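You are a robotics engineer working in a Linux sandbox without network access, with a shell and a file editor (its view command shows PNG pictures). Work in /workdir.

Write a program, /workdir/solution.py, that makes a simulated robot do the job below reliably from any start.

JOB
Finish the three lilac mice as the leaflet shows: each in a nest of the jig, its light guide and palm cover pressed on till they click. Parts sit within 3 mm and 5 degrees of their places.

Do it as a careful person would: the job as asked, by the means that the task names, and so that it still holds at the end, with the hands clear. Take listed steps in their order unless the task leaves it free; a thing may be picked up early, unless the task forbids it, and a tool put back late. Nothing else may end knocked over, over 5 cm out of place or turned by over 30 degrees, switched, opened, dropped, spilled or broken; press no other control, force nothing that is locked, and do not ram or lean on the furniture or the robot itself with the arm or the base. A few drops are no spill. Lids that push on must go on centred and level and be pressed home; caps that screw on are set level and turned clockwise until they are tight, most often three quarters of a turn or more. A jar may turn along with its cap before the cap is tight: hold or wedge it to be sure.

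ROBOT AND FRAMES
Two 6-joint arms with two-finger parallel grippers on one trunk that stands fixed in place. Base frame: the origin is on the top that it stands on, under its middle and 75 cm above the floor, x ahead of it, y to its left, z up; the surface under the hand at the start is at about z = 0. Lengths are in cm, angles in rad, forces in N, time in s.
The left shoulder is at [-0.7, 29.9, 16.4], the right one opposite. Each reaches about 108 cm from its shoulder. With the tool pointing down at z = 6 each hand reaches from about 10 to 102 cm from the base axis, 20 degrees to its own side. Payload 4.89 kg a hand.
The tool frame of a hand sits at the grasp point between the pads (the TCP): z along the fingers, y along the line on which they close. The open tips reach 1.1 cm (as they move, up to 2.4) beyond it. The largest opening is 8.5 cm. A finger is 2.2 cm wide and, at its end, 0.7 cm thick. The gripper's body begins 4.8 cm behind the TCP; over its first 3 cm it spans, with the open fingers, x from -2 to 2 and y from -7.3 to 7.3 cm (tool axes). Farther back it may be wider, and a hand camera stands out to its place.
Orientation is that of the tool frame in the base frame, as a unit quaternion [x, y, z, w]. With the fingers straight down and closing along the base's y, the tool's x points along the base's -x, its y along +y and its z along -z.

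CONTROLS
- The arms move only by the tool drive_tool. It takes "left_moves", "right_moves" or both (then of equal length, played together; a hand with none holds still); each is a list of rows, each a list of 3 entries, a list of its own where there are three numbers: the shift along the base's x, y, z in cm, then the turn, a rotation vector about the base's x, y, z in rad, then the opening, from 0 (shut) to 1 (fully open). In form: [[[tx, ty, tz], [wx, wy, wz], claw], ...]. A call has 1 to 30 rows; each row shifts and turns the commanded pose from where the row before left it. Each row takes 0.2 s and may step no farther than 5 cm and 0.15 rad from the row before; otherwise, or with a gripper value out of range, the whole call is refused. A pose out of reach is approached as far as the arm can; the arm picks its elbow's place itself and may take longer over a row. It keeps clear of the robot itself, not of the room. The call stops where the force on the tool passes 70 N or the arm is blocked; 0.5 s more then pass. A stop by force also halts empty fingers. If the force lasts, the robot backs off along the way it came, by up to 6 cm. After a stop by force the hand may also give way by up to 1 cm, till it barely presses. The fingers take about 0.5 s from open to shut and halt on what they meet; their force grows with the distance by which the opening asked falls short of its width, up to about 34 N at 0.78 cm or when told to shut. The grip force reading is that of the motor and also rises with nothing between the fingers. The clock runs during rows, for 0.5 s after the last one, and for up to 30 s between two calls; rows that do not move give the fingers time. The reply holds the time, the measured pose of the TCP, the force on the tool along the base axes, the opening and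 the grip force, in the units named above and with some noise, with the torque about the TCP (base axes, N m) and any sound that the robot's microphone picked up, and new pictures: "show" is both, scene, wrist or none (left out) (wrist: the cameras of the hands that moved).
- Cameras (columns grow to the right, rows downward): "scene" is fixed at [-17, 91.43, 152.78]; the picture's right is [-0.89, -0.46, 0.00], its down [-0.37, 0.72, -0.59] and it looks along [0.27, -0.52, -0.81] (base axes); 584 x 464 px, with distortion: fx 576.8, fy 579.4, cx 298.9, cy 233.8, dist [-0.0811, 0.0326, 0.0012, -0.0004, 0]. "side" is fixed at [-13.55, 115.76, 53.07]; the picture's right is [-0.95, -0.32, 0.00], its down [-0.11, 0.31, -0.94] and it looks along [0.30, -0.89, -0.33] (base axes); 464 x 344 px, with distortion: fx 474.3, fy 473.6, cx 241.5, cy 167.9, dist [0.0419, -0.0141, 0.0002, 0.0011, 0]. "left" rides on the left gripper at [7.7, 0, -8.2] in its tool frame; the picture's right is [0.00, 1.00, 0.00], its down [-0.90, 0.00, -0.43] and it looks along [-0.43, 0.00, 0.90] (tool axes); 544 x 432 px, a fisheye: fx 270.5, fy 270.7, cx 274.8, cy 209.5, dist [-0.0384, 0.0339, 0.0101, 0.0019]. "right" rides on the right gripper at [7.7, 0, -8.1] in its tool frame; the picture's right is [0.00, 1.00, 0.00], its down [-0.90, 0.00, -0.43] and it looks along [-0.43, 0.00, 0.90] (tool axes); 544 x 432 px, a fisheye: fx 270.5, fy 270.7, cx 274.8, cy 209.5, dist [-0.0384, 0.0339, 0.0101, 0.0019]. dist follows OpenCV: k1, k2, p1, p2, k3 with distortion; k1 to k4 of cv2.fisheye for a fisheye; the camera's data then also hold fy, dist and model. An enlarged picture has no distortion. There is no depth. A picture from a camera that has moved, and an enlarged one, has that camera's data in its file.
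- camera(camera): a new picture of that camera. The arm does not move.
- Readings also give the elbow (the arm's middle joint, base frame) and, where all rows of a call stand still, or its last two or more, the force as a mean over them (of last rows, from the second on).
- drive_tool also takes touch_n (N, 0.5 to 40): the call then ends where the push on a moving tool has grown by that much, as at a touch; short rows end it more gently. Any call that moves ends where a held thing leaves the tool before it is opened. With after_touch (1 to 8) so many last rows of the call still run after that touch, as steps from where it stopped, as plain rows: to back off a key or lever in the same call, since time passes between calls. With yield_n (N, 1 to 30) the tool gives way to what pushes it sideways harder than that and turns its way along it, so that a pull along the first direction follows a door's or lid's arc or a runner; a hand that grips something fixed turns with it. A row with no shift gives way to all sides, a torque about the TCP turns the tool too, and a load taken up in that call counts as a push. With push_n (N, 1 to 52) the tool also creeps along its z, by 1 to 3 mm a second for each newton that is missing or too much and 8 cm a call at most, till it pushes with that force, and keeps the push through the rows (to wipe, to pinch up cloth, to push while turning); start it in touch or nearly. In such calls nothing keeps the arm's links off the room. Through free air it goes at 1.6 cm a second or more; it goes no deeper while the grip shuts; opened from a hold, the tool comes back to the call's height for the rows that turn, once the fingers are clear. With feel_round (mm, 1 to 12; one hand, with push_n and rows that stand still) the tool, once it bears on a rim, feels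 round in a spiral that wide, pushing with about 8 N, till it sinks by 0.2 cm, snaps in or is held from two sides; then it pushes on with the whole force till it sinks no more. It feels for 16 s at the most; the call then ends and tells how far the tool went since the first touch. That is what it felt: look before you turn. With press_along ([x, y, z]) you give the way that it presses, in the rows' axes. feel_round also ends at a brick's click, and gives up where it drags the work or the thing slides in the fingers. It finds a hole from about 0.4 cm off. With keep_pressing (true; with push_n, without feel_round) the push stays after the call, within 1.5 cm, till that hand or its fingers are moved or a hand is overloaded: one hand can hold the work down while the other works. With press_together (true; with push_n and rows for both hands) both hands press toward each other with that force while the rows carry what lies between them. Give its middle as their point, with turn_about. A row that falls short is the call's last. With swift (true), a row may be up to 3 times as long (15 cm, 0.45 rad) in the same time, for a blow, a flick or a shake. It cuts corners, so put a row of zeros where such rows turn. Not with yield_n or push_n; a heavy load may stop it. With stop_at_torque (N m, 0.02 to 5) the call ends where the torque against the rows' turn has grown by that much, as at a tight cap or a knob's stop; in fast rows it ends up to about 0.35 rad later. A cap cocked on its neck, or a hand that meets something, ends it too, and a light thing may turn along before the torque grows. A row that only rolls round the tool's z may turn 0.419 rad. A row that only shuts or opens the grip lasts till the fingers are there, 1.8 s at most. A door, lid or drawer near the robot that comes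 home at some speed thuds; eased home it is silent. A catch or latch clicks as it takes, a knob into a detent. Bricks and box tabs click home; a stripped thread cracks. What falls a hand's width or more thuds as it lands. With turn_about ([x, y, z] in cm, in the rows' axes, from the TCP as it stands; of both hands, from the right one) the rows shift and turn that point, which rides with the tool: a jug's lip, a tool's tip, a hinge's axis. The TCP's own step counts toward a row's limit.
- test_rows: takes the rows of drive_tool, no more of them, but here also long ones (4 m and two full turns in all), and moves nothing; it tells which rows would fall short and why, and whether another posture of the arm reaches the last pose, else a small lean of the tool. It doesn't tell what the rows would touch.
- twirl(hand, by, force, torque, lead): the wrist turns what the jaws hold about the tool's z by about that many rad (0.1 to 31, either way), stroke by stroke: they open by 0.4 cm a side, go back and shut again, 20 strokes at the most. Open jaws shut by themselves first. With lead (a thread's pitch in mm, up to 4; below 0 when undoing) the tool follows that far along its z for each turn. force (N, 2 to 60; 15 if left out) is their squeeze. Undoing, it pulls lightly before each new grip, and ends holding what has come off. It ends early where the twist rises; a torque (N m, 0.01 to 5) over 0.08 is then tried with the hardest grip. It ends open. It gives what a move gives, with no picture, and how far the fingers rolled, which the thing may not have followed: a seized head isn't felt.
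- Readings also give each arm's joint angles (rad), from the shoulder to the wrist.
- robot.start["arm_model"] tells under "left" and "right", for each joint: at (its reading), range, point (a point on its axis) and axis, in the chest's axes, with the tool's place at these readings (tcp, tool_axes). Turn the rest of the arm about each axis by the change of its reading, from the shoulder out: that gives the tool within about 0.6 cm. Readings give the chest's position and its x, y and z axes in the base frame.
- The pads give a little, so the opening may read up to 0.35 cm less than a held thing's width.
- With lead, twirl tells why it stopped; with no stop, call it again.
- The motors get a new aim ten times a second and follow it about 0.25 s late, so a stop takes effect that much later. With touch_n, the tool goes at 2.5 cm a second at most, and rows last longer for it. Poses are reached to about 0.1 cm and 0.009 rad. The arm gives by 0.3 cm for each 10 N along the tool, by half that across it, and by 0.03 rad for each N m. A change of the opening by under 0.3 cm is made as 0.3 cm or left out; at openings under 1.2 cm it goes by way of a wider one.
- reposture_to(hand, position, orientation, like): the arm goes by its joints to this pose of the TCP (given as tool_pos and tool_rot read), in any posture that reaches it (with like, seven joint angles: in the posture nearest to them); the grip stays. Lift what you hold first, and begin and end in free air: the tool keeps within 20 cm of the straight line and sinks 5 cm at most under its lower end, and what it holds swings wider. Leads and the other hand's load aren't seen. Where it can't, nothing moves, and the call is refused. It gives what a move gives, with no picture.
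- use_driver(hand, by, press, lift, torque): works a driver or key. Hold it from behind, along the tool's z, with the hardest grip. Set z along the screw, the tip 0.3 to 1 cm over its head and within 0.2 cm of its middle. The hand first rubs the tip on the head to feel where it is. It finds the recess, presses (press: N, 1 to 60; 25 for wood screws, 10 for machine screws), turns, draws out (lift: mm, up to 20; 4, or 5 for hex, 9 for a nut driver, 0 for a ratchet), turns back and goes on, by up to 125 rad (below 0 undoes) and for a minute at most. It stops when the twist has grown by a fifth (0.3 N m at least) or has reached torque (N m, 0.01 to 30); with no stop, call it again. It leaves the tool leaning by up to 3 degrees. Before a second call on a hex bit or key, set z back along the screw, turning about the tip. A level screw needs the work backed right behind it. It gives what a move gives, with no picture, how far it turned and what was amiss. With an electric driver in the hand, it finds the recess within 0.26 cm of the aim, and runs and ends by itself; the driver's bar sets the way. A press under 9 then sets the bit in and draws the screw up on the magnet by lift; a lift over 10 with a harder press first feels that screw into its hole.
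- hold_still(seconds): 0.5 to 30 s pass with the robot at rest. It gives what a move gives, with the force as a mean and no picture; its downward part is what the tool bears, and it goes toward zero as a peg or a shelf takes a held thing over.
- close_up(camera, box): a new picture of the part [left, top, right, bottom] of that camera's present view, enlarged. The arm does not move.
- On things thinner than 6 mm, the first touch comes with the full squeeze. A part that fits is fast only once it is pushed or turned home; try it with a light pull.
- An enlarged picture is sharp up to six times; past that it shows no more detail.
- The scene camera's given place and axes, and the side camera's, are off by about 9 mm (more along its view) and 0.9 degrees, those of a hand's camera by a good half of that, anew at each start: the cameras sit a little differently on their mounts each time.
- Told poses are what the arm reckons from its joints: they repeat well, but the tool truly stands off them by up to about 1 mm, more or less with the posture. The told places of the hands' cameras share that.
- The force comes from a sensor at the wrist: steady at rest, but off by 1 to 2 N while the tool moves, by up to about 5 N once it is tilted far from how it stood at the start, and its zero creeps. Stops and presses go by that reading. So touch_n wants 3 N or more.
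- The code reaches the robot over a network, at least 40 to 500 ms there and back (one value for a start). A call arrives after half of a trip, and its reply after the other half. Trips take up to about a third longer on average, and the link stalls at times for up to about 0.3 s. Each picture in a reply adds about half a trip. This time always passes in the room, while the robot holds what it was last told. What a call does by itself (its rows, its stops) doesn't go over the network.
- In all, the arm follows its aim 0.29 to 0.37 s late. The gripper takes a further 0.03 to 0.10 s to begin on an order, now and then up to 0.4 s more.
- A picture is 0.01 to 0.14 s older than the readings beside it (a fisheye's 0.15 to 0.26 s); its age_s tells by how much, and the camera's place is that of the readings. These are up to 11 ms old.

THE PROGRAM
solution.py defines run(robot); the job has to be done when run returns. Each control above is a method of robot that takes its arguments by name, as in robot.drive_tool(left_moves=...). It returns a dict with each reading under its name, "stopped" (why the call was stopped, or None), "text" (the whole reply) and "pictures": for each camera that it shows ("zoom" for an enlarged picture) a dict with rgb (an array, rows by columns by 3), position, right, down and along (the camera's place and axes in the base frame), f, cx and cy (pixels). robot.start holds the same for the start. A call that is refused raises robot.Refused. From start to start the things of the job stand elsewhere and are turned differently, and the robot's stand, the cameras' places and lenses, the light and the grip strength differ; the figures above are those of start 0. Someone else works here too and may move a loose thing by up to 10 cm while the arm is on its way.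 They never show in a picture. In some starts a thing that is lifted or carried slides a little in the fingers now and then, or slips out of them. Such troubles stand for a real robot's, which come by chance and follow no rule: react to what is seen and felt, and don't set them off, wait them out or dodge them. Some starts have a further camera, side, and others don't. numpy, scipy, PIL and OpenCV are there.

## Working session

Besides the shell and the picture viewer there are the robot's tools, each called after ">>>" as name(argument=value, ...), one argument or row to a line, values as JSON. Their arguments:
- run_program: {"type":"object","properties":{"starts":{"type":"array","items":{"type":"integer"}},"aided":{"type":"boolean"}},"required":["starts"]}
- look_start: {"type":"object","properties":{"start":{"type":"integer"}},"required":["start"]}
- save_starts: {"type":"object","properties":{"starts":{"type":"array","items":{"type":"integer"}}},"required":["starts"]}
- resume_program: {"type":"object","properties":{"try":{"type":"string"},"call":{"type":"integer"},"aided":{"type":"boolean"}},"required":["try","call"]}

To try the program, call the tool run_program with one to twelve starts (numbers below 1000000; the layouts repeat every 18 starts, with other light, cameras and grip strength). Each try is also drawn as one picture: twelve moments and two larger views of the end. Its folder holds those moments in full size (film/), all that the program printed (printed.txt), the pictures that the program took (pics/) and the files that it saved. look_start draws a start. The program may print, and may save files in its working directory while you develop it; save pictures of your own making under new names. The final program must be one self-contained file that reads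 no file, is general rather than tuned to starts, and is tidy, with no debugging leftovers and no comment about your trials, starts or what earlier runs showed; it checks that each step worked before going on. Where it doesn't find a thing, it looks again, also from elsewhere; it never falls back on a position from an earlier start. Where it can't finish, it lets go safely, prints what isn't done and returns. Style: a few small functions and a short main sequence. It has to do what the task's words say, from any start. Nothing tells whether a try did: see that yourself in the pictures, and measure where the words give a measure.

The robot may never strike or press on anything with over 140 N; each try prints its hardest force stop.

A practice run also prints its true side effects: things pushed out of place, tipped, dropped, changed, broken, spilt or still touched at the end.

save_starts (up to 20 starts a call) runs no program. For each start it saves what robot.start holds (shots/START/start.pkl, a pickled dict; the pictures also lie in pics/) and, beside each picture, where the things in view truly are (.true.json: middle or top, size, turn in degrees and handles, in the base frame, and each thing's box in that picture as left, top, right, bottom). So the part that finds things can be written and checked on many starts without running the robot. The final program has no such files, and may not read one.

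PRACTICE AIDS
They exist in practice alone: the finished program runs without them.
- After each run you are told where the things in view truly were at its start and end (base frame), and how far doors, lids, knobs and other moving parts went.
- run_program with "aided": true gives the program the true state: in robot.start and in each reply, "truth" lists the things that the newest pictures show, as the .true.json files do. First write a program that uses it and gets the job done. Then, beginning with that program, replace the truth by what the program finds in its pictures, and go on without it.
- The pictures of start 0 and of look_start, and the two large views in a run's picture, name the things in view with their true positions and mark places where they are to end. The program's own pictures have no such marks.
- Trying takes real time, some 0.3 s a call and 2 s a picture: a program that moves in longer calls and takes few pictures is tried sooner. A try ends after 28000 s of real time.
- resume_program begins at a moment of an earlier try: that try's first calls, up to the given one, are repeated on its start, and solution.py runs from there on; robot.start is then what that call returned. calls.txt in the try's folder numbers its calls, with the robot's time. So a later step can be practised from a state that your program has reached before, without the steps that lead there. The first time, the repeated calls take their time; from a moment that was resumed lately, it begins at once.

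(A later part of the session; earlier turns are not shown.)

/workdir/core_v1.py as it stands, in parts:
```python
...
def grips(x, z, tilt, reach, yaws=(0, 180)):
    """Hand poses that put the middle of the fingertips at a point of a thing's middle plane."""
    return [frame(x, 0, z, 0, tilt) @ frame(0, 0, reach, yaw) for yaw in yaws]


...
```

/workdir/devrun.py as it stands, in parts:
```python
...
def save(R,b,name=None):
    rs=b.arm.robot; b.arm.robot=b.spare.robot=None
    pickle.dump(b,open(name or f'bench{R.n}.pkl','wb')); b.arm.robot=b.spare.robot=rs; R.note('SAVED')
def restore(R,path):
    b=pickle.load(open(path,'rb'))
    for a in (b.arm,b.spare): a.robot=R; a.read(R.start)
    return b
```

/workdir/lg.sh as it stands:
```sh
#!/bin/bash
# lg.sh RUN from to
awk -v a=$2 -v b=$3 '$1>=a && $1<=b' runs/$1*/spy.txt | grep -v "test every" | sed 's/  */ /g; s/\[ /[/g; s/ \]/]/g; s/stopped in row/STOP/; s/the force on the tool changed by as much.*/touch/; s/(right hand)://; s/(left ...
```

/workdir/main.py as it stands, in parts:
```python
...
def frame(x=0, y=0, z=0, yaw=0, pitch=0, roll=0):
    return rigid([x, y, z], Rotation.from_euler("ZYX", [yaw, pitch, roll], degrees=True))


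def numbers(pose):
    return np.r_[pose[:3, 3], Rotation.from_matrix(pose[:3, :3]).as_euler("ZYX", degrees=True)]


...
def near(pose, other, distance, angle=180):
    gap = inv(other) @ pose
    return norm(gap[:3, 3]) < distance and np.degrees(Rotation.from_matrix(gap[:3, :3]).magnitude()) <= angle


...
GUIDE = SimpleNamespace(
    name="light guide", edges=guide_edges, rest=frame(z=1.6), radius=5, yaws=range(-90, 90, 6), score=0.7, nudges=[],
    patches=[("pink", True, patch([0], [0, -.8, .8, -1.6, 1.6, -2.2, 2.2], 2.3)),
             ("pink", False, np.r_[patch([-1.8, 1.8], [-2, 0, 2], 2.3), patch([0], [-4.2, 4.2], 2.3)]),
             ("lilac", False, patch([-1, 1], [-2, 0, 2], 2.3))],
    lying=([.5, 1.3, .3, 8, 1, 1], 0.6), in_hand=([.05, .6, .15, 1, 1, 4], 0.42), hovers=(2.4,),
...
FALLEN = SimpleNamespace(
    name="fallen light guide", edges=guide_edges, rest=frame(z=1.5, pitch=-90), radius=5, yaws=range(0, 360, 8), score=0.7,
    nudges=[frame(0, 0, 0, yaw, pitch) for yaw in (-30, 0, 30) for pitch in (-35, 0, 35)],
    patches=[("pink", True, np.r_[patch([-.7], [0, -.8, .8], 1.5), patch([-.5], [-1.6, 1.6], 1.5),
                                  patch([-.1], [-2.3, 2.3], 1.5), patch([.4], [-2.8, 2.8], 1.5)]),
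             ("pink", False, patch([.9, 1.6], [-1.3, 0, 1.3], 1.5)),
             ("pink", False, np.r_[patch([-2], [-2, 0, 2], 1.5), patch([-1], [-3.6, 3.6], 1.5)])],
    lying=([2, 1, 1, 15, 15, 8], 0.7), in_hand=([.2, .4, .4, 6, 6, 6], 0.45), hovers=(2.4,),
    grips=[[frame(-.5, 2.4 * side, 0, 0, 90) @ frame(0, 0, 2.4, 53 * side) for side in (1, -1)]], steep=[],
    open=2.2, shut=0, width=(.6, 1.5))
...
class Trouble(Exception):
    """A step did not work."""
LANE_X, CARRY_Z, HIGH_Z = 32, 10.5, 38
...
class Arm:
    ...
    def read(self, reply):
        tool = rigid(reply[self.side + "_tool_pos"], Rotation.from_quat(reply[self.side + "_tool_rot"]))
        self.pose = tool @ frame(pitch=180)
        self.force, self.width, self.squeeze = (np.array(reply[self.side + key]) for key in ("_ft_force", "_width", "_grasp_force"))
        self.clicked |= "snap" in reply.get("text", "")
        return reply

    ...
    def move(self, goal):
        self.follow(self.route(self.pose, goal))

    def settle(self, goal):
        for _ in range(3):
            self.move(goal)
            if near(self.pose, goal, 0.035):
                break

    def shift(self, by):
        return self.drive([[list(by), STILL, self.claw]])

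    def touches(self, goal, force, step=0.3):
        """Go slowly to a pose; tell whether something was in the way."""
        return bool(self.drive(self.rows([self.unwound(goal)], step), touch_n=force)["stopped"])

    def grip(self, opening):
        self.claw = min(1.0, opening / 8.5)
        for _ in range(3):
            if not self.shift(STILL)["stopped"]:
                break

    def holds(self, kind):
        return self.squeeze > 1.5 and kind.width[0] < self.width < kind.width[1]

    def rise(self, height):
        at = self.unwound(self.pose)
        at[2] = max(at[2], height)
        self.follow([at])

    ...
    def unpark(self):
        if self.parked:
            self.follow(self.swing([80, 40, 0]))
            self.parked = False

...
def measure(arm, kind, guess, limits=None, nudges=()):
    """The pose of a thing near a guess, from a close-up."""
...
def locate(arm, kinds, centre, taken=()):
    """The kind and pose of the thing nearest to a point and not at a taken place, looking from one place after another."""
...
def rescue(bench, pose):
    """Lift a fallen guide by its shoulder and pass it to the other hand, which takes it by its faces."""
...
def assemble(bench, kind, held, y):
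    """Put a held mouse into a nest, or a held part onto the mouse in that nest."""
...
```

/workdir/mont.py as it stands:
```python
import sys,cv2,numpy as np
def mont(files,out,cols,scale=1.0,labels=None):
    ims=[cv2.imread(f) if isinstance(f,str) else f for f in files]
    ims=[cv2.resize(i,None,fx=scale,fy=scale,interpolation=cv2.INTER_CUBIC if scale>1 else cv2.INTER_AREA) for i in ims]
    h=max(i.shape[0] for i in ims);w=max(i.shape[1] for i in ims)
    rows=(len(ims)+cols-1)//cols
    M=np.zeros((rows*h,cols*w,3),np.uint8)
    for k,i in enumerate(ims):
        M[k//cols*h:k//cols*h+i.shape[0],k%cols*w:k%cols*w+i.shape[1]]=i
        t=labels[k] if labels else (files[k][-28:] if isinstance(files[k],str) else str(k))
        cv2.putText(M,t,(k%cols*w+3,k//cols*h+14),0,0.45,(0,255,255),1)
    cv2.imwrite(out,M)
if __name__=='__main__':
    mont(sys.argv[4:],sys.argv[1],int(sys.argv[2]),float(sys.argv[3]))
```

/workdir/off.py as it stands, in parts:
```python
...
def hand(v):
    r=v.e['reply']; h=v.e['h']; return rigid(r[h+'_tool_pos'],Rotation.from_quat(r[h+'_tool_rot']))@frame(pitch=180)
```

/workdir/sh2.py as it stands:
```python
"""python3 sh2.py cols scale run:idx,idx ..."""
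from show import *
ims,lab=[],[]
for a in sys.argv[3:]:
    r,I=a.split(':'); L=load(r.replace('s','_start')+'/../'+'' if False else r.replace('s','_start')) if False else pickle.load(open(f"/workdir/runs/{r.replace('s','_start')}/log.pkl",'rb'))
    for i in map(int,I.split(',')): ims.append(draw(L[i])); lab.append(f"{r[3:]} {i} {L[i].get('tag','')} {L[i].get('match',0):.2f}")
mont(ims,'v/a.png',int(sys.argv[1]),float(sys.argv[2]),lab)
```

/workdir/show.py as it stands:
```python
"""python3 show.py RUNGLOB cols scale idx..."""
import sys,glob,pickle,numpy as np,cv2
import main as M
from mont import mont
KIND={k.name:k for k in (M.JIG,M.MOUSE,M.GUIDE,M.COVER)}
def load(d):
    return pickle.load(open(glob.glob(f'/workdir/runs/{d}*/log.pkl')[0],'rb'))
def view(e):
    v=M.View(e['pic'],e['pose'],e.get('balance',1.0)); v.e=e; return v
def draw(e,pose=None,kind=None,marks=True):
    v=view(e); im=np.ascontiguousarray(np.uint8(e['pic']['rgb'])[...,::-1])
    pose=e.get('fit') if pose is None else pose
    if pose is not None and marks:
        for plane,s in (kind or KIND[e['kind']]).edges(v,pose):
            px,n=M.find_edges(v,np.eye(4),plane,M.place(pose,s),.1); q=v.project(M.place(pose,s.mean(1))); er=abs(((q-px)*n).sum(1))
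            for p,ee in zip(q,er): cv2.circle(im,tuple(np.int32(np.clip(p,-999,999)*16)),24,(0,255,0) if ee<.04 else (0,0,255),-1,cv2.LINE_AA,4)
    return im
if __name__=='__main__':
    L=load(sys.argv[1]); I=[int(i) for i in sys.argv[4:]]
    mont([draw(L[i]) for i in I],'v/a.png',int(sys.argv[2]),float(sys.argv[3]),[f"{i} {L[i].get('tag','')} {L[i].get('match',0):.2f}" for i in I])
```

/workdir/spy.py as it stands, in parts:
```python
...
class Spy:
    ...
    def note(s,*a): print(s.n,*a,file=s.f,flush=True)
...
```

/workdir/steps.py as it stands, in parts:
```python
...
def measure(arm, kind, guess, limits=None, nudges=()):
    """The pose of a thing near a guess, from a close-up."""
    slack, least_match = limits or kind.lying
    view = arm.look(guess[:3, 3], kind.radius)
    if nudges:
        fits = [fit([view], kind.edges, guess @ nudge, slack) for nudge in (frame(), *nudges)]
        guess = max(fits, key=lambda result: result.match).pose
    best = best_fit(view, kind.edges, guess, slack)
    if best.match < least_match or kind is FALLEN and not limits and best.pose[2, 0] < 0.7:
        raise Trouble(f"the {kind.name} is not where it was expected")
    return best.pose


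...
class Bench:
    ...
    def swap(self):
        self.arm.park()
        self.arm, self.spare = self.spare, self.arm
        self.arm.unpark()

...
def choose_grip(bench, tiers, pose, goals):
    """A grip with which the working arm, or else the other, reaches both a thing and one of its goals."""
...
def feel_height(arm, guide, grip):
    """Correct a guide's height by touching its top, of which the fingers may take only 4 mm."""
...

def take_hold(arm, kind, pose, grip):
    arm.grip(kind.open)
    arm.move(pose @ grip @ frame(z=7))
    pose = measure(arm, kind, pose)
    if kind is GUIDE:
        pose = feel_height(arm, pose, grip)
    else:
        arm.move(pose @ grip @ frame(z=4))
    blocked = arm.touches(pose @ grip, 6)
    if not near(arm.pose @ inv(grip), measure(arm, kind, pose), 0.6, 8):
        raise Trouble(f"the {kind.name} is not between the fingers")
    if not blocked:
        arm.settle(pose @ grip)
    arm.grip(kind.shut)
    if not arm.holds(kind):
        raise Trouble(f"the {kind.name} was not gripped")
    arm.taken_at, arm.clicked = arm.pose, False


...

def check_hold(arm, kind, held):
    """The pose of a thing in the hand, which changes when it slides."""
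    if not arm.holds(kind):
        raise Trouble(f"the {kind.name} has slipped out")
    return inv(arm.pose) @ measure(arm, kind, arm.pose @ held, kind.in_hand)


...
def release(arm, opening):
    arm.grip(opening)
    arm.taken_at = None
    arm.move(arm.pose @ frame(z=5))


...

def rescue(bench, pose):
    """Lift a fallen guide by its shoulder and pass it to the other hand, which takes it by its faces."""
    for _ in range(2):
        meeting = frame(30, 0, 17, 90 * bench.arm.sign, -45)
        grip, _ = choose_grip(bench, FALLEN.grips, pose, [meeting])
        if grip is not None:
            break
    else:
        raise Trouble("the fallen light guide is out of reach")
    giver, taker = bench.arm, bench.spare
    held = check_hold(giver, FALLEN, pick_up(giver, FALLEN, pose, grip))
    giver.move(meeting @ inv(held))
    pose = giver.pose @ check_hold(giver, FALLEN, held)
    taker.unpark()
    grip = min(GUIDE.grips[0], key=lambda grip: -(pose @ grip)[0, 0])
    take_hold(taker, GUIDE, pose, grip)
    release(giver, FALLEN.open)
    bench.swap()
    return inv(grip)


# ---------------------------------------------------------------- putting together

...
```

>>> resume_program(
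  try="027_start0",
  call=186,
  aided=true,
)

```text
start 0: the program ran to its end; ended at 451 s after 77 calls; force stops 0; side effects: none; picture: runs/028_start0/film.png
truly, at the start (base frame, cm): bare lilac mouse middle [26.8, 18.0, 1.9], turned -22.0 degrees; bare lilac mouse middle [42.2, 19.2, 1.9], turned -19.0 degrees; bare lilac mouse middle [23.6, 35.3, 1.9], turned 176.0 degrees; pink light guide middle [28.8, -33.8, 1.6], turned -90.0 degrees; lilac palm cover middle [28.0, -43.6, 1.6], turned -89.0 degrees; pink light guide middle [37.0, -33.8, 1.6], turned -90.0 degrees; lilac palm cover middle [36.7, -42.6, 1.6], turned -92.0 degrees; pink light guide middle [45.2, -33.8, 1.6], turned -90.0 degrees; lilac palm cover middle [45.7, -42.6, 1.6], turned -82.0 degrees; left mouse button middle [43.1, 16.1, 2.7], turned to -0.0 degrees (shut 0.0, open 1.0); yellow speed button middle [41.9, 18.3, 3.4], slid to -0.0 (shut 0.0, open 0.1); scroll wheel middle [41.1, 16.0, 2.4], turned to -0.0 degrees (shut 0.0, open 360.0); yellow thumb button middle [44.7, 17.0, 2.2], slid to -0.0 (shut 0.0, open 0.1); leaflet middle [65.3, -10.2, 13.3], turned -90.0 degrees; right mouse button middle [39.6, 17.3, 2.7], turned to -0.0 degrees (shut 0.0, open 1.0); yellow thumb button middle [29.2, 15.7, 2.2], slid to -0.0 (shut 0.0, open 0.1)
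truly, at the end (base frame, cm): bare lilac mouse middle [26.8, 18.0, 1.9], turned -22.0 degrees; bare lilac mouse middle [37.7, -10.0, 2.9], turned -90.0 degrees; bare lilac mouse middle [23.6, 35.3, 1.9], turned 176.0 degrees; pink light guide middle [28.8, -33.8, 1.6], turned -90.0 degrees; lilac palm cover middle [28.0, -43.6, 1.6], turned -89.0 degrees; pink light guide middle [37.0, -33.8, 1.6], turned -90.0 degrees; lilac palm cover middle [36.7, -42.6, 1.6], turned -92.0 degrees; pink light guide middle [23.2, -8.0, 1.2], turned -70.0 degrees; lilac palm cover middle [45.7, -42.6, 1.6], turned -82.0 degrees; right mouse button middle [25.6, 37.8, 2.7], turned to -0.0 degrees (shut 0.0, open 1.0); scroll wheel middle [23.9, 38.7, 2.4], turned to -0.0 degrees (shut 0.0, open 360.0); left mouse button middle [22.0, 38.1, 2.7], turned to -0.0 degrees (shut 0.0, open 1.0); yellow speed button middle [23.7, 36.2, 3.4], slid to -0.0 (shut 0.0, open 0.1)
truly, parts that move: left mouse button turns from 0 (shut) to 1 (open) degrees: -0 at the start, -0 to -0 on the way, -0 at the end; yellow speed button slides from 0 (shut) to 1 (open) mm: -0 at the start, -0 to -0 on the way, -0 at the end; scroll wheel turns from 0 (shut) to 360 (open) degrees: -0 at the start, -0 to -0 on the way, -0 at the end; yellow thumb button slides from 0 (shut) to 1 (open) mm: -0 at the start, -0 to -0 on the way, -0 at the end; right mouse button turns from 0 (shut) to 1 (open) degrees: -0 at the start, -0 to -0 on the way, -0 at the end; right mouse button turns from 0 (shut) to 1 (open) degrees: -0 at the start, -0 to -0 on the way, -0 at the end; right mouse button turns from 0 (shut) to 1 (open) degrees: -0 at the start, -0 to -0 on the way, -0 at the end; right mouse button turns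 from 0 (shut) to 1 (open) degrees: -0 at the start, -0 to -0 on the way, -0 at the end
n.py", line 500, in locate
    raise Trouble(f"no {kind.name} was found")
main.Trouble: no fallen light guide was found

calls 77 pics 39 t 444.1 real 254
```

```bash
cd /workdir && ./lg.sh 028_start0 0 36 170
```

```text
1 l 4 t 293.8 p [46.01, 42.0, 37.97] F [0.2, 0.6, 0.0] w 8.5 g 0.0 
3 l 26 t 300.4 p [32.05, -7.9, 37.98] F [0.2, 0.2, 0.0] w 8.5 g 0.1 
5 M locate l guide #1 m=1.00 at [24.19 -8.06 1.37 19.45] d [-0.16 -0.02 -0.23 -0.35 -0.06 -0.02] err [0.09 -0.06 0.17] 0.5 tilt 0
7 l 4 t 304.2 p [32.05, -7.91, 37.98] F [0.3, 0.2, -0.3] w 2.24 g 0.1 
8 l 26 t 310.5 p [24.15, -8.12, 11.49] F [1.0, -0.1, -0.3] w 2.24 g 0.0 
9 M take_hold l guide #2 m=1.00 at [24.14 -8.11 1.27 19.46] d [-0.06 -0.02 -0.11 0.01 -0.05 -0.05] err [0.04 -0.11 0.07] 0.5 tilt 0
10 l 4 t 313.1 p [24.15, -8.12, 11.49] F [0.9, 0.0, -0.3] w 0.0 g 25.4 
11 l 5 t 315.1 p [24.1, -8.04, 5.73] F [0.9, -0.3, 0.1] w 0.0 g 25.4 
12 l 19 {'touch_n': 3} t 318.7 p [24.11, -8.05, 4.74] F [0.7, -0.1, 0.3] w 0.0 g 23.8 STOP 14  touch
13 l 4 t 320.5 p [24.12, -8.02, 5.78] F [0.2, 0.0, -0.8] w 0.0 g 24.5 
14 l 4 t 322.5 p [24.12, -8.02, 5.78] F [0.5, 0.0, -0.5] w 2.2 g 0.0 
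15 l 8 {'touch_n': 6} t 325.1 p [24.07, -8.16, 4.3] F [0.7, 0.1, 0.0] w 2.2 g 0.0 
16 M take_hold l guide #3 m=0.96 at [24.14 -8.12 1.25 19.45] d [0. -0.02 0.06 -0.01 0.08 0.06] err [0.04 -0.12 0.05] 0.4 tilt 0
17 l 4 t 327.4 p [24.15, -8.11, 4.29] F [0.4, 0.0, -0.1] w 2.2 g 0.1 
18 l 4 t 329.4 p [24.15, -8.11, 4.29] F [0.7, 0.1, 0.1] w 0.35 g 29.7 
19 l 5 t 331.4 p [24.11, -8.1, 10.49] F [0.2, 0.1, -0.8] w 0.35 g 29.8 
20 l 30 t 338.4 p [32.08, -8.29, 10.55] F [0.8, 0.1, 0.6] w 0.35 g 29.5 
21 l 30 t 345.5 p [21.38, -8.6, 6.58] F [0.6, -0.1, -0.7] w 0.35 g 29.9 
22 l 3 t 347.1 p [21.38, -8.58, 6.58] F [0.4, -0.4, -0.8] w 0.35 g 29.8 
23 l 4 t 349.1 p [21.38, -8.58, 6.57] F [0.7, -0.5, -0.8] w 2.2 g 0.0 
24 l 5 t 351.1 p [18.73, -9.63, 10.66] F [0.7, -0.3, -1.2] w 2.2 g 0.1 
25 l 6 t 353.3 p [18.71, -9.62, 20.02] F [0.6, -0.4, -1.4] w 2.2 g 0.1 
25 SAVED
26 l 4 t 355.5 p [18.71, -9.62, 20.01] F [0.6, -0.1, -1.4] w 8.5 g 0.0 
28 l 30 t 362.9 p [32.07, -8.62, 32.29] F [0.4, -0.1, -0.3] w 8.5 g 0.2 
29 l 17 t 367.3 p [31.99, -8.07, 38.13] F [0.6, 0.2, -0.4] w 8.5 g 0.0 
31 M locate l guide #5 m=0.99 NONE at [23.15 -7.8 1.43 20.75] d [-0.07 -0.6 0.42 94.29 81.23 84.74] err [-0.05 0.2 0.23] 0.7 tilt 0
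32 M locate l guide #6 m=0.61 NONE at [37.25 -33.43 0.77 4.36] d [-0.73 -0.27 0.25 -7.72 -65.18 12.37] err [0.25 0.37 -0.83] 4.4 tilt 0
33 M locate l guide #7 m=0.43 NONE at [63.4 -21.28 2.66 -3.84] d [1.16 -0.75 0.74 -41.37 -12. -27.65] err [26.4 12.52 1.06] -3.8 tilt 0
34 M locate l guide #8 m=0.42 NONE at [63.44 6.45 0.67 9.43] d [-0.83 0.35 -0.75 0.51 19.51 -2.24] err [40.24 14.45 -0.53] -10.6 tilt 0
36 l 11 t 380.9 p [31.99, -22.04, 38.02] F [0.7, 0.7, -0.2] w 8.5 g 0.1 
```

```bash
cd /workdir && tail -3 runs/028_start0/calls.txt; ls runs/028_start0/*.pkl; cat > exp2.py <<'E'
import devrun, main as M, numpy as np
from main import *
def f(R):
    b=devrun.restore(R,'/workdir/runs/027_start0/bench186.pkl'); a=b.arm
    k,pose=locate(b.arm,[GUIDE],np.array([20,-8]))
    g=GUIDE.grips[0][0]; a.grip(0); a.move(pose@frame(2,0,4)@g); a.move(pose@frame(2,0,-.2)@g); a.move(pose@frame(-1.5,0,-.2)@g); a.rise(20)
    devrun.save(R,b)
    k,pose=locate(b.arm,[FALLEN,GUIDE],np.array([20,-8]))
    assert k is FALLEN
    held=rescue(b,pose); devrun.save(R,b); assemble(b,GUIDE,held,0)
def run(robot): devrun.run(robot,f)
E
```

```text
261 446.5 s close_up
262 448.6 s close_up
263 450.8 s close_up
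runs/028_start0/bench25.pkl
runs/028_start0/log.pkl
```

>>> resume_program(
  try="027_start0",
  call=186,
  aided=true,
)

```text
start 0: the program ran to its end; ended at 345 s after 23 calls; force stops 0; side effects: batch guide is still touched; picture: runs/029_start0/film.png
truly, at the start (base frame, cm): bare lilac mouse middle [26.8, 18.0, 1.9], turned -22.0 degrees; bare lilac mouse middle [42.2, 19.2, 1.9], turned -19.0 degrees; bare lilac mouse middle [23.6, 35.3, 1.9], turned 176.0 degrees; pink light guide middle [28.8, -33.8, 1.6], turned -90.0 degrees; lilac palm cover middle [28.0, -43.6, 1.6], turned -89.0 degrees; pink light guide middle [37.0, -33.8, 1.6], turned -90.0 degrees; lilac palm cover middle [36.7, -42.6, 1.6], turned -92.0 degrees; pink light guide middle [45.2, -33.8, 1.6], turned -90.0 degrees; lilac palm cover middle [45.7, -42.6, 1.6], turned -82.0 degrees; left mouse button middle [43.1, 16.1, 2.7], turned to -0.0 degrees (shut 0.0, open 1.0); yellow speed button middle [41.9, 18.3, 3.4], slid to -0.0 (shut 0.0, open 0.1); scroll wheel middle [41.1, 16.0, 2.4], turned to -0.0 degrees (shut 0.0, open 360.0); yellow thumb button middle [44.7, 17.0, 2.2], slid to -0.0 (shut 0.0, open 0.1); leaflet middle [65.3, -10.2, 13.3], turned -90.0 degrees; right mouse button middle [39.6, 17.3, 2.7], turned to -0.0 degrees (shut 0.0, open 1.0); yellow thumb button middle [29.2, 15.7, 2.2], slid to -0.0 (shut 0.0, open 0.1)
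truly, at the end (base frame, cm): bare lilac mouse middle [26.8, 18.0, 1.9], turned -22.0 degrees; bare lilac mouse middle [37.7, -10.0, 2.9], turned -90.0 degrees; bare lilac mouse middle [23.6, 35.3, 1.9], turned 176.0 degrees; pink light guide middle [28.8, -33.8, 1.6], turned -90.0 degrees; lilac palm cover middle [28.0, -43.6, 1.6], turned -89.0 degrees; pink light guide middle [37.0, -33.8, 1.6], turned -90.0 degrees; lilac palm cover middle [36.7, -42.6, 1.6], turned -92.0 degrees; pink light guide middle [23.0, -8.5, 0.2], turned -66.0 degrees; lilac palm cover middle [45.7, -42.6, 1.6], turned -82.0 degrees; right mouse button middle [35.1, -8.2, 3.7], turned to -0.0 degrees (shut 0.0, open 1.0); left mouse button middle [35.1, -11.8, 3.7], turned to -0.0 degrees (shut 0.0, open 1.0); left mouse button middle [27.5, 14.9, 2.7], turned to -0.0 degrees (shut 0.0, open 1.0); right mouse button middle [24.1, 16.2, 2.7], turned to -0.0 degrees (shut 0.0, open 1.0); leaflet middle [65.3, -10.2, 13.3], turned -90.0 degrees; right mouse button middle [25.6, 37.8, 2.7], turned to -0.0 degrees (shut 0.0, open 1.0); left mouse button middle [22.0, 38.1, 2.7], turned to -0.0 degrees (shut 0.0, open 1.0)
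truly, parts that move: left mouse button turns from 0 (shut) to 1 (open) degrees: -0 at the start, -0 to -0 on the way, -0 at the end; yellow speed button slides from 0 (shut) to 1 (open) mm: -0 at the start, -0 to -0 on the way, -0 at the end; scroll wheel turns from 0 (shut) to 360 (open) degrees: -0 at the start, -0 to -0 on the way, -0 at the end; yellow thumb button slides from 0 (shut) to 1 (open) mm: -0 at the start, -0 to -0 on the way, -0 at the end; right mouse button turns from 0 (shut) to 1 (open) degrees: -0 at the start, -0 to -0 on the way, -0 at the end; right mouse button turns from 0 (shut) to 1 (open) degrees: -0 at the start, -0 to -0 on the way, -0 at the end; right mouse button turns from 0 (shut) to 1 (open) degrees: -0 at the start, -0 to -0 on the way, -0 at the end; left mouse button turns from 0 (shut) to 1 (open) degrees: -0 at the start, -0 to -0 on the way, -0 at the end
in take_hold
    raise Trouble(f"the {kind.name} was not gripped")
main.Trouble: the fallen light guide was not gripped

calls 23 pics 6 t 344.8 real 53
```

```bash
cd /workdir && ./lg.sh 029_start0 10 23 170; python3 sh2.py 3 1 029s0:3,4,5
```

```text
10 l 8 t 316.2 p [22.78, -8.57, 19.96] F [0.3, -0.2, -0.8] w 0.0 g 27.2 
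10 SAVED
11 l 4 t 318.5 p [22.78, -8.57, 19.95] F [0.5, -0.1, -0.8] w 8.5 g 0.1 
13 l 26 t 325.0 p [31.97, -8.02, 38.01] F [0.1, 0.1, -0.2] w 8.5 g 0.1 
15 M locate l guide #3 m=0.95 at [22.95 -8.57 1.69 -61.8] d [0.19 -0.24 0.06 -16.52 3.59 2.75] err [0.15 -0.07 1.49] -80.8 tilt 90
17 l 4 t 329.1 p [31.97, -8.02, 38.0] F [0.4, 0.0, -0.4] w 2.17 g 0.1 
18 l 24 t 334.9 p [23.48, -8.62, 10.83] F [0.3, -0.1, -0.5] w 2.17 g 0.1 
19 M take_hold l guide #4 m=0.86 at [22.75 -8.67 0.54 61.47] d [-1.1 -0.36 0.17 19.13 0.06 -1.26] err [-0.05 -0.17 0.34] 42.5 tilt 90
20 l 7 t 337.9 p [22.17, -6.08, 6.33] F [0.7, -0.2, 0.3] w 2.17 g 0.1 
21 l 17 {'touch_n': 6} t 342.0 p [22.01, -6.19, 2.49] F [0.4, 0.1, 1.4] w 2.17 g 0.0 STOP 16  touch
22 M take_hold l guide #5 m=0.97 at [22.7 -8.56 0.43 114.34] d [-0.11 0.12 0.01 0.91 -3.02 -0.86] err [-0.1 -0.06 0.23] 95.3 tilt 90
23 l 4 t 344.8 p [22.02, -6.23, 2.79] F [-1.2, 0.6, 7.9] w 0.0 g 23.6 
23 Traceback (most recent call last):Traceback (most recent call last):
  File "/workdir/sh2.py", line 6, in <module>
    for i in map(int,I.split(',')): ims.append(draw(L[i])); lab.append(f"{r[3:]} {i} {L[i].get('tag','')} {L[i].get('match',0):.2f}")
                                               ~~~~^^^^^^
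  File "/workdir/show.py", line 14, in draw
    for plane,s in (kind or KIND[e['kind']]).edges(v,pose):
                            ~~~~^^^^^^^^^^^
KeyError: 'fallen light guide'
```

View /workdir/v/a.png

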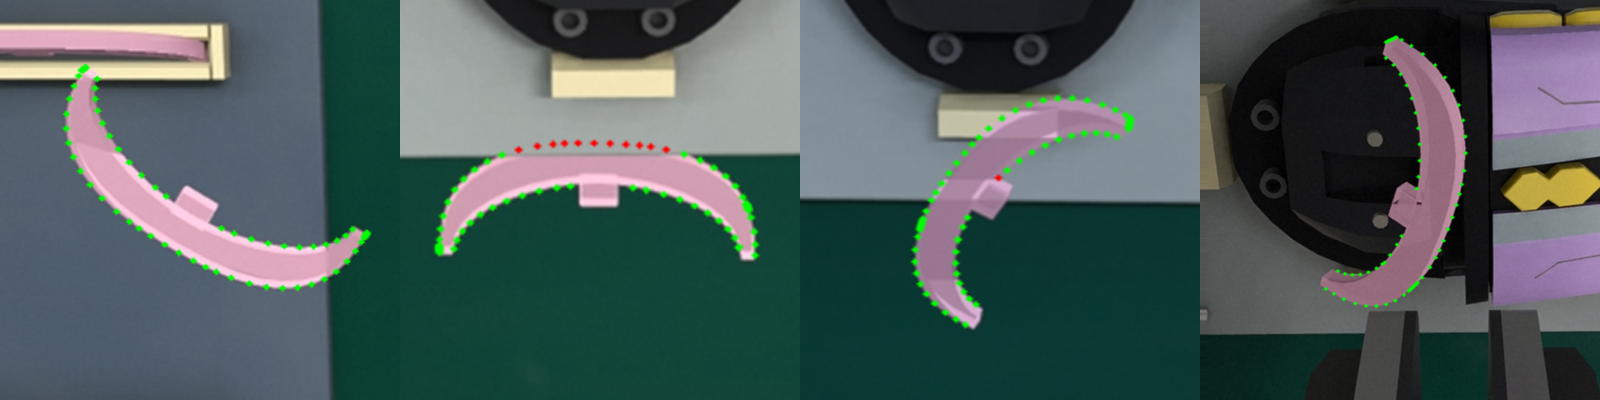

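```bash
cd /workdir && sed -i 's/(M.JIG,M.MOUSE,M.GUIDE,M.COVER)/(M.JIG,M.MOUSE,M.GUIDE,M.COVER,M.FALLEN)/' show.py && cat > exp2.py <<'E'
import devrun, main as M, numpy as np
from main import *
def flat(p):
    u=p[:3,2]; return frame(p[0,3],p[1,3],.2,np.degrees(np.arctan2(-u[1],-u[0])),-90)
def f(R):
    b=devrun.restore(R,'/workdir/runs/029_start0/bench10.pkl'); a=b.arm
    k,pose=locate(b.arm,[FALLEN],np.array([20,-8]))
    sh=frame(-.2,2.4,0,0,90)@frame(0,0,2.4,53)
    ce=frame(-.2,0,.55,0,90)@frame(0,0,2.4,90)
    en=frame(-.2,0,-.5,0,90)@frame(0,0,1.75,0)
    for name,g,op,shut,pre in [('sh',sh,2.2,.75,0),('sh',sh,2.2,.75,.25),('sh',sh,2.2,0,.25),('sh',sh,2.2,0,0),('ce',ce,2.4,.9,0),('ce',ce,2.4,0,0),('en',en,7.3,6.2,0),('en',en,7.3,5.7,0)]:
      try:
        a.grip(op); a.move(flat(pose)@g@frame(z=4)); pose=flat(M.measure(a,FALLEN,flat(pose))); a.move(pose@g@frame(z=1.2))
        a.touches(pose@g@frame(z=-.6),5); z0=a.pose[2,3]
        if pre: a.shift([0,0,-pre])
        z1=a.pose[2,3]; a.grip(shut); z2=a.pose[2,3]; F=a.force; w=a.width; sq=a.squeeze
        at=a.pose; a.shift([0,0,3]); a.shift([0,0,3]); w2=a.width
        try: h=inv(g)
        except: pass
        try: h=numbers(g@inv(a.pose)@M.measure(a,FALLEN,a.pose@inv(g),([.4,.6,.6,10,10,10],0)))
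        except Trouble: h=None
        R.note('TRY',name,shut,pre,'z',z0,z1,z2,'F',F,'w',w,sq,w2,a.squeeze,h)
        a.move(at@frame(z=1.5)); a.touches(at@frame(z=.1),4); a.grip(op); a.shift([0,0,3])
      except Trouble as t: R.note('TRY',name,t); a.grip(op); a.shift([0,0,3])
def run(robot): devrun.run(robot,f)
E
```

```text
(no output)
```

>>> resume_program(
  try="029_start0",
  call=196,
  aided=true,
)

```text
start 0: the program ran to its end; ended at 528 s after 111 calls; force stops 0; side effects: none; picture: runs/030_start0/film.png
truly, at the start (base frame, cm): bare lilac mouse middle [26.8, 18.0, 1.9], turned -22.0 degrees; bare lilac mouse middle [42.2, 19.2, 1.9], turned -19.0 degrees; bare lilac mouse middle [23.6, 35.3, 1.9], turned 176.0 degrees; pink light guide middle [28.8, -33.8, 1.6], turned -90.0 degrees; lilac palm cover middle [28.0, -43.6, 1.6], turned -89.0 degrees; pink light guide middle [37.0, -33.8, 1.6], turned -90.0 degrees; lilac palm cover middle [36.7, -42.6, 1.6], turned -92.0 degrees; pink light guide middle [45.2, -33.8, 1.6], turned -90.0 degrees; lilac palm cover middle [45.7, -42.6, 1.6], turned -82.0 degrees; left mouse button middle [43.1, 16.1, 2.7], turned to -0.0 degrees (shut 0.0, open 1.0); yellow speed button middle [41.9, 18.3, 3.4], slid to -0.0 (shut 0.0, open 0.1); scroll wheel middle [41.1, 16.0, 2.4], turned to -0.0 degrees (shut 0.0, open 360.0); yellow thumb button middle [44.7, 17.0, 2.2], slid to -0.0 (shut 0.0, open 0.1); leaflet middle [65.3, -10.2, 13.3], turned -90.0 degrees; right mouse button middle [39.6, 17.3, 2.7], turned to -0.0 degrees (shut 0.0, open 1.0); yellow thumb button middle [29.2, 15.7, 2.2], slid to -0.0 (shut 0.0, open 0.1)
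truly, at the end (base frame, cm): bare lilac mouse middle [26.8, 18.0, 1.9], turned -22.0 degrees; bare lilac mouse middle [37.7, -10.0, 2.9], turned -90.0 degrees; bare lilac mouse middle [23.6, 35.3, 1.9], turned 176.0 degrees; pink light guide middle [28.8, -33.8, 1.6], turned -90.0 degrees; lilac palm cover middle [28.0, -43.6, 1.6], turned -89.0 degrees; pink light guide middle [37.0, -33.8, 1.6], turned -90.0 degrees; lilac palm cover middle [36.7, -42.6, 1.6], turned -92.0 degrees; pink light guide middle [22.9, -8.6, 0.2], turned -73.0 degrees; lilac palm cover middle [45.7, -42.6, 1.6], turned -82.0 degrees; scroll wheel middle [34.3, -10.0, 3.4], turned to -0.0 degrees (shut 0.0, open 360.0); right mouse button middle [35.1, -8.2, 3.7], turned to -0.0 degrees (shut 0.0, open 1.0); left mouse button middle [35.1, -11.8, 3.7], turned to -0.0 degrees (shut 0.0, open 1.0); yellow speed button middle [36.8, -10.0, 4.4], slid to -0.0 (shut 0.0, open 0.1); scroll wheel middle [25.5, 14.8, 2.4], turned to -0.0 degrees (shut 0.0, open 360.0); left mouse button middle [27.5, 14.9, 2.7], turned to -0.0 degrees (shut 0.0, open 1.0); right mouse button middle [24.1, 16.2, 2.7], turned to -0.0 degrees (shut 0.0, open 1.0)
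truly, parts that move: left mouse button turns from 0 (shut) to 1 (open) degrees: -0 at the start, -0 to -0 on the way, -0 at the end; yellow speed button slides from 0 (shut) to 1 (open) mm: -0 at the start, -0 to -0 on the way, -0 at the end; scroll wheel turns from 0 (shut) to 360 (open) degrees: -0 at the start, -0 to -0 on the way, -0 at the end; yellow thumb button slides from 0 (shut) to 1 (open) mm: -0 at the start, -0 to -0 on the way, -0 at the end; right mouse button turns from 0 (shut) to 1 (open) degrees: -0 at the start, -0 to -0 on the way, -0 at the end; right mouse button turns from 0 (shut) to 1 (open) degrees: -0 at the start, -0 to -0 on the way, -0 at the end; right mouse button turns from 0 (shut) to 1 (open) degrees: -0 at the start, -0 to -0 on the way, -0 at the end; left mouse button turns from 0 (shut) to 1 (open) degrees: -0 at the start, -0 to -0 on the way, -0 at the end
calls 111 pics 18 t 527.5 real 295
```

```bash
cd /workdir && grep -h "TRY\| M " runs/030*/spy.txt | sed 's/  */ /g' | cut -c1-200
```

```text
5 M locate l guide #1 m=0.95 at [ 22.95 -8.58 1.74 -62.12] d [ 0.24 -0.15 -0.08 -17.08 2.62 -0.36] err [ 0.15 -0.08 1.54] -81.1 tilt 90
8 M f l guide #2 m=0.96 at [ 22.72 -8.58 0.46 120.3 ] d [ 0.26 0.07 0.22 3.24 -0.62 -1.16] err [-0.08 -0.08 0.26] 101.3 tilt 90
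14 M f l guide #3 m=0.95 at [ 22.73 -8.59 6.35 151.99] d [ 0.09 0.05 0.01 1.91 -1.83 -1.43] err [-0.07 -0.09 0.15] 133.0 tilt 91
14 TRY sh 0.75 0 z 2.45 2.45 2.48 F [ 0.5 0.2 -0.1] w 1.01 20.8 1.01 20.8 [ 0.09 0.05 0.01 1.91 -1.83 -1.43]
21 M f l guide #4 m=0.95 at [ 22.78 -8.61 0.41 118.22] d [ 0.21 -0.05 -0.05 3.2 -0.56 -1.02] err [-0.02 -0.01 0.21] 99.2 tilt 90
28 M f l guide #5 m=0.95 at [ 22.77 -8.59 6.05 144.15] d [ 0.09 0.04 0.01 2.23 -1.36 -1.22] err [-0.03 0.01 0.15] 126.1 tilt 90
28 TRY sh 0.75 0.25 z 2.44 2.43 2.45 F [-0.7 2.4 8.7] w 1.01 19.5 1.01 19.7 [ 0.09 0.04 0.01 2.23 -1.36 -1.22]
35 M f l guide #6 m=0.96 at [ 22.73 -8.64 0.43 119.44] d [ 0.23 -0.01 0.06 3.1 -0.66 -0.82] err [-0.07 -0.04 0.23] 101.4 tilt 90
42 M f l guide #7 m=0.92 at [ 22.73 -8.61 6.06 152.02] d [ 0.08 0.02 -0.01 1.85 -2.02 -0.62] err [-0.07 -0.01 0.16] 134.0 tilt 90
42 TRY sh 0 0.25 z 2.43 2.43 2.45 F [0. 1.6 8.7] w 1.01 34.0 1.01 34.2 [ 0.08 0.02 -0.01 1.85 -2.02 -0.62]
49 M f l guide #8 m=0.96 at [ 22.7 -8.7 0.44 117.68] d [ 0.24 -0.04 0.04 3.15 -0.62 -0.04] err [-0.1 -0.1 0.24] 99.7 tilt 90
55 M f l guide #9 m=0.92 at [ 22.73 -8.69 6.39 150.9 ] d [ 0.17 0.03 0.01 2.38 -2.32 -1.41] err [-0.07 -0.09 0.19] 133.9 tilt 91
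55 TRY sh 0 0 z 2.42 2.42 2.44 F [0.5 0. 0.6] w 1.01 34.1 1.01 34.1 [ 0.17 0.03 0.01 2.38 -2.32 -1.41]
62 M f l guide #10 m=0.95 at [ 22.8 -8.88 0.62 106.71] d [ 0.42 -0.2 -0.04 3.12 -0.01 0.4 ] err [ 0.1 -0.28 0.42] 89.7 tilt 90
68 M f l guide #11 m=0.81 at [22.77 -8.76 6.25 95.44] d [0.02 0.17 0. 0.59 0.3 0.85] err [ 0.07 -0.06 0.05] 78.4 tilt 90
68 TRY ce 0.9 0 z 2.39 2.39 2.43 F [0.8 0. 0.2] w 1.23 14.6 1.23 20.1 [0.02 0.17 0. 0.59 0.3 0.85]
75 M f l guide #12 m=0.95 at [ 22.81 -8.81 0.63 102.68] d [ 0.43 0.06 -0.03 2.94 0.22 -0.15] err [ 0.11 -0.21 0.43] 85.7 tilt 90
81 M f l guide #13 m=0.77 at [ 22.77 -8.63 6.2 123.16] d [ 0.02 0.17 -0.01 0.19 -0.05 0.57] err [ 0.07 -0.03 0.1 ] 106.2 tilt 90
81 TRY ce 0 0 z 2.41 2.41 2.45 F [0.6 0.5 1.1] w 1.23 33.5 1.23 33.9 [ 0.02 0.17 -0.01 0.19 -0.05 0.57]
88 M f l guide #14 m=0.97 at [ 22.71 -8.58 0.17 168.03] d [-0.03 0.25 0.03 0.95 -1.73 -0.41] err [ 0.01 0.02 -0.03] 151.0 tilt 90
94 M f l guide #15 m=0.89 at [ 22.69 -8.59 5.89 101.07] d [-0.1 0.04 0.08 1.85 0.17 -1.17] err [-0.01 0.01 -0.01] 84.1 tilt 90
94 TRY en 6.2 0 z 1.54 1.54 1.8 F [ 0.9 -0.6 4.1] w 6.47 18.5 6.47 18.2 [-0.1 0.04 0.08 1.85 0.17 -1.17]
101 M f l guide #16 m=0.96 at [ 22.8 -8.67 0.21 156.14] d [ 0.01 -0.1 -0.06 1.12 -1.33 -0.31] err [0. 0.03 0.01] 139.1 tilt 90
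107 M f l guide #17 m=0.89 at [ 22.77 -8.66 5.86 109.99] d [-0.1 0.03 0.08 2.02 -0.35 -1.01] err [-0.03 0.04 -0.04] 93.0 tilt 90
107 TRY en 5.7 0 z 1.54 1.54 1.8 F [-0.6 2.1 8. ] w 6.47 26.4 6.47 26.7 [-0.1 0.03 0.08 2.02 -0.35 -1.01]
```

```bash
cd /workdir && python3 - <<'E'
s=open('core.py').read()
s=s.replace('''nudges=[frame(0, 0, 0, yaw, pitch) for yaw in (-30, 0, 30) for pitch in (-35, 0, 35)],''','''nudges=[frame(0, 0, 0, yaw, pitch) for yaw in (-30, 0, 30) for pitch in (-70, -35, 0, 35, 70)],''')
s=s.replace("in_hand=([.2, .4, .4, 6, 6, 6], 0.45), hovers=(2.4,),","in_hand=([.1, .4, .4, 2, 2, 5], 0.5),")
s=s.replace("frame(-.5, 2.4 * side, 0, 0, 90) @ frame(0, 0, 2.4, 53 * side) for side in (1, -1)]], steep=[],","frame(0, 2.4 * side, 0, 0, 90) @ frame(0, 0, 2.2, 53 * side) for side in (1, -1)]],")
open('core.py','w').write(s)
s=open('steps.py').read()
s=s.replace("kind is FALLEN and not limits and best.pose[2, 0] < 0.7:","kind is FALLEN and best.pose[2, 2] > 0.96:")
a=s.index('def take_hold'); b=s.index('def check_hold')
s=s[:a]+'''def plumb(guide, grip):
    """The grip at the same spot of a fallen guide with the fingers vertical and a little deeper."""
    spot = numbers(guide @ grip @ frame(z=-2.2))
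    return inv(guide) @ frame(*spot[:4]) @ frame(z=1.75)


def take_hold(arm, kind, pose, grip):
    aim = plumb if kind is FALLEN else lambda pose, grip: grip
    arm.grip(kind.open)
    arm.move(pose @ aim(pose, grip) @ frame(z=7))
    pose = measure(arm, kind, pose)
    grip = aim(pose, grip)
    if kind is GUIDE:
        pose = feel_height(arm, pose, grip)
    else:
        arm.move(pose @ grip @ frame(z=4))
    blocked = arm.touches(pose @ grip, 6)
    if not near(arm.pose @ inv(grip), measure(arm, kind, pose), 0.7):
        raise Trouble(f"the {kind.name} is not between the fingers")
    if not blocked:
        arm.settle(pose @ grip)
    arm.grip(kind.shut)
    if not arm.holds(kind):
        raise Trouble(f"the {kind.name} was not gripped")
    arm.taken_at, arm.clicked = arm.pose, False


def pick_up(arm, kind, pose, grip):
    """Take hold of a thing and lift it; returns its pose in the hand."""
    take_hold(arm, kind, pose, grip)
    arm.rise(CARRY_Z)
    return inv(grip)


'''+s[b:]
a=s.index('def rescue'); b=s.index('# ---------------------------------------------------------------- putting together')
s=s[:a]+'''def rescue(bench, pose):
    """Lift a fallen guide by its shoulder and pass it to the other hand, which takes it by its faces."""
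    grip, _ = choose_grip(bench, FALLEN.grips, pose, [pose])
    if grip is None:
        raise Trouble("the fallen light guide is out of reach")
    giver, taker = bench.arm, bench.spare
    held = check_hold(giver, FALLEN, pick_up(giver, FALLEN, pose, grip))
    giver.move(frame(30, 0, 17, 90 * giver.sign, -45) @ inv(held))
    pose = giver.pose @ check_hold(giver, FALLEN, held)
    grip = max(GUIDE.grips[0], key=lambda grip: (pose @ grip)[0, 0])
    taker.unpark()
    take_hold(taker, GUIDE, pose, grip)
    release(giver, FALLEN.open)
    bench.swap()
    return inv(grip)


'''+s[b:]
open('steps.py','w').write(s)
E
cat core.py arm.py steps.py > main.py
cat > exp2.py <<'E'
import devrun, main as M, numpy as np
from main import *
def f(R):
    b=devrun.restore(R,'/workdir/runs/029_start0/bench10.pkl'); a=b.arm
    k,pose=locate(b.arm,[FALLEN],np.array([20,-8]))
    held=rescue(b,pose); devrun.save(R,b); assemble(b,GUIDE,held,0)
def run(robot): devrun.run(robot,f)
E
```

```text
(no output)
```

>>> resume_program(
  try="029_start0",
  call=196,
  aided=true,
)

```text
start 0: the program ran to its end; ended at 478 s after 70 calls; force stops 0; side effects: none; picture: runs/031_start0/film.png
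truly, at the start (base frame, cm): bare lilac mouse middle [26.8, 18.0, 1.9], turned -22.0 degrees; bare lilac mouse middle [42.2, 19.2, 1.9], turned -19.0 degrees; bare lilac mouse middle [23.6, 35.3, 1.9], turned 176.0 degrees; pink light guide middle [28.8, -33.8, 1.6], turned -90.0 degrees; lilac palm cover middle [28.0, -43.6, 1.6], turned -89.0 degrees; pink light guide middle [37.0, -33.8, 1.6], turned -90.0 degrees; lilac palm cover middle [36.7, -42.6, 1.6], turned -92.0 degrees; pink light guide middle [45.2, -33.8, 1.6], turned -90.0 degrees; lilac palm cover middle [45.7, -42.6, 1.6], turned -82.0 degrees; left mouse button middle [43.1, 16.1, 2.7], turned to -0.0 degrees (shut 0.0, open 1.0); yellow speed button middle [41.9, 18.3, 3.4], slid to -0.0 (shut 0.0, open 0.1); scroll wheel middle [41.1, 16.0, 2.4], turned to -0.0 degrees (shut 0.0, open 360.0); yellow thumb button middle [44.7, 17.0, 2.2], slid to -0.0 (shut 0.0, open 0.1); leaflet middle [65.3, -10.2, 13.3], turned -90.0 degrees; right mouse button middle [39.6, 17.3, 2.7], turned to -0.0 degrees (shut 0.0, open 1.0); yellow thumb button middle [29.2, 15.7, 2.2], slid to -0.0 (shut 0.0, open 0.1)
truly, at the end (base frame, cm): bare lilac mouse middle [26.8, 18.0, 1.9], turned -22.0 degrees; bare lilac mouse middle [37.6, -10.0, 2.9], turned -90.0 degrees; bare lilac mouse middle [23.6, 35.3, 1.9], turned 176.0 degrees; pink light guide middle [28.8, -33.8, 1.6], turned -90.0 degrees; lilac palm cover middle [28.0, -43.6, 1.6], turned -89.0 degrees; pink light guide middle [37.0, -33.8, 1.6], turned -90.0 degrees; lilac palm cover middle [36.7, -42.6, 1.6], turned -92.0 degrees; pink light guide middle [38.7, -10.0, 3.8], turned -89.0 degrees; lilac palm cover middle [45.7, -42.6, 1.6], turned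 -82.0 degrees; yellow speed button middle [36.7, -10.0, 4.4], slid to -0.0 (shut 0.0, open 0.1); left mouse button middle [35.0, -11.8, 3.7], turned to -0.0 degrees (shut 0.0, open 1.0); right mouse button middle [35.0, -8.2, 3.7], turned to -0.0 degrees (shut 0.0, open 1.0); scroll wheel middle [34.2, -10.0, 3.4], turned to -0.0 degrees (shut 0.0, open 360.0); leaflet middle [65.3, -10.2, 13.3], turned -90.0 degrees; left mouse button middle [27.5, 14.9, 2.7], turned to -0.0 degrees (shut 0.0, open 1.0); scroll wheel middle [25.5, 14.8, 2.4], turned to -0.0 degrees (shut 0.0, open 360.0)
truly, parts that move: left mouse button turns from 0 (shut) to 1 (open) degrees: -0 at the start, -0 to -0 on the way, -0 at the end; yellow speed button slides from 0 (shut) to 1 (open) mm: -0 at the start, -0 to -0 on the way, -0 at the end; scroll wheel turns from 0 (shut) to 360 (open) degrees: -0 at the start, -0 to -0 on the way, -0 at the end; yellow thumb button slides from 0 (shut) to 1 (open) mm: -0 at the start, -0 to -0 on the way, -0 at the end; right mouse button turns from 0 (shut) to 1 (open) degrees: -0 at the start, -0 to -0 on the way, -0 at the end; right mouse button turns from 0 (shut) to 1 (open) degrees: -0 at the start, -0 to -0 on the way, -0 at the end; left mouse button turns from 0 (shut) to 1 (open) degrees: -0 at the start, -0 to -0 on the way, -0 at the end; left mouse button turns from 0 (shut) to 1 (open) degrees: -0 at the start, -0 to -0 on the way, -0 at the end
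calls 70 pics 13 t 477.2 real 205
```

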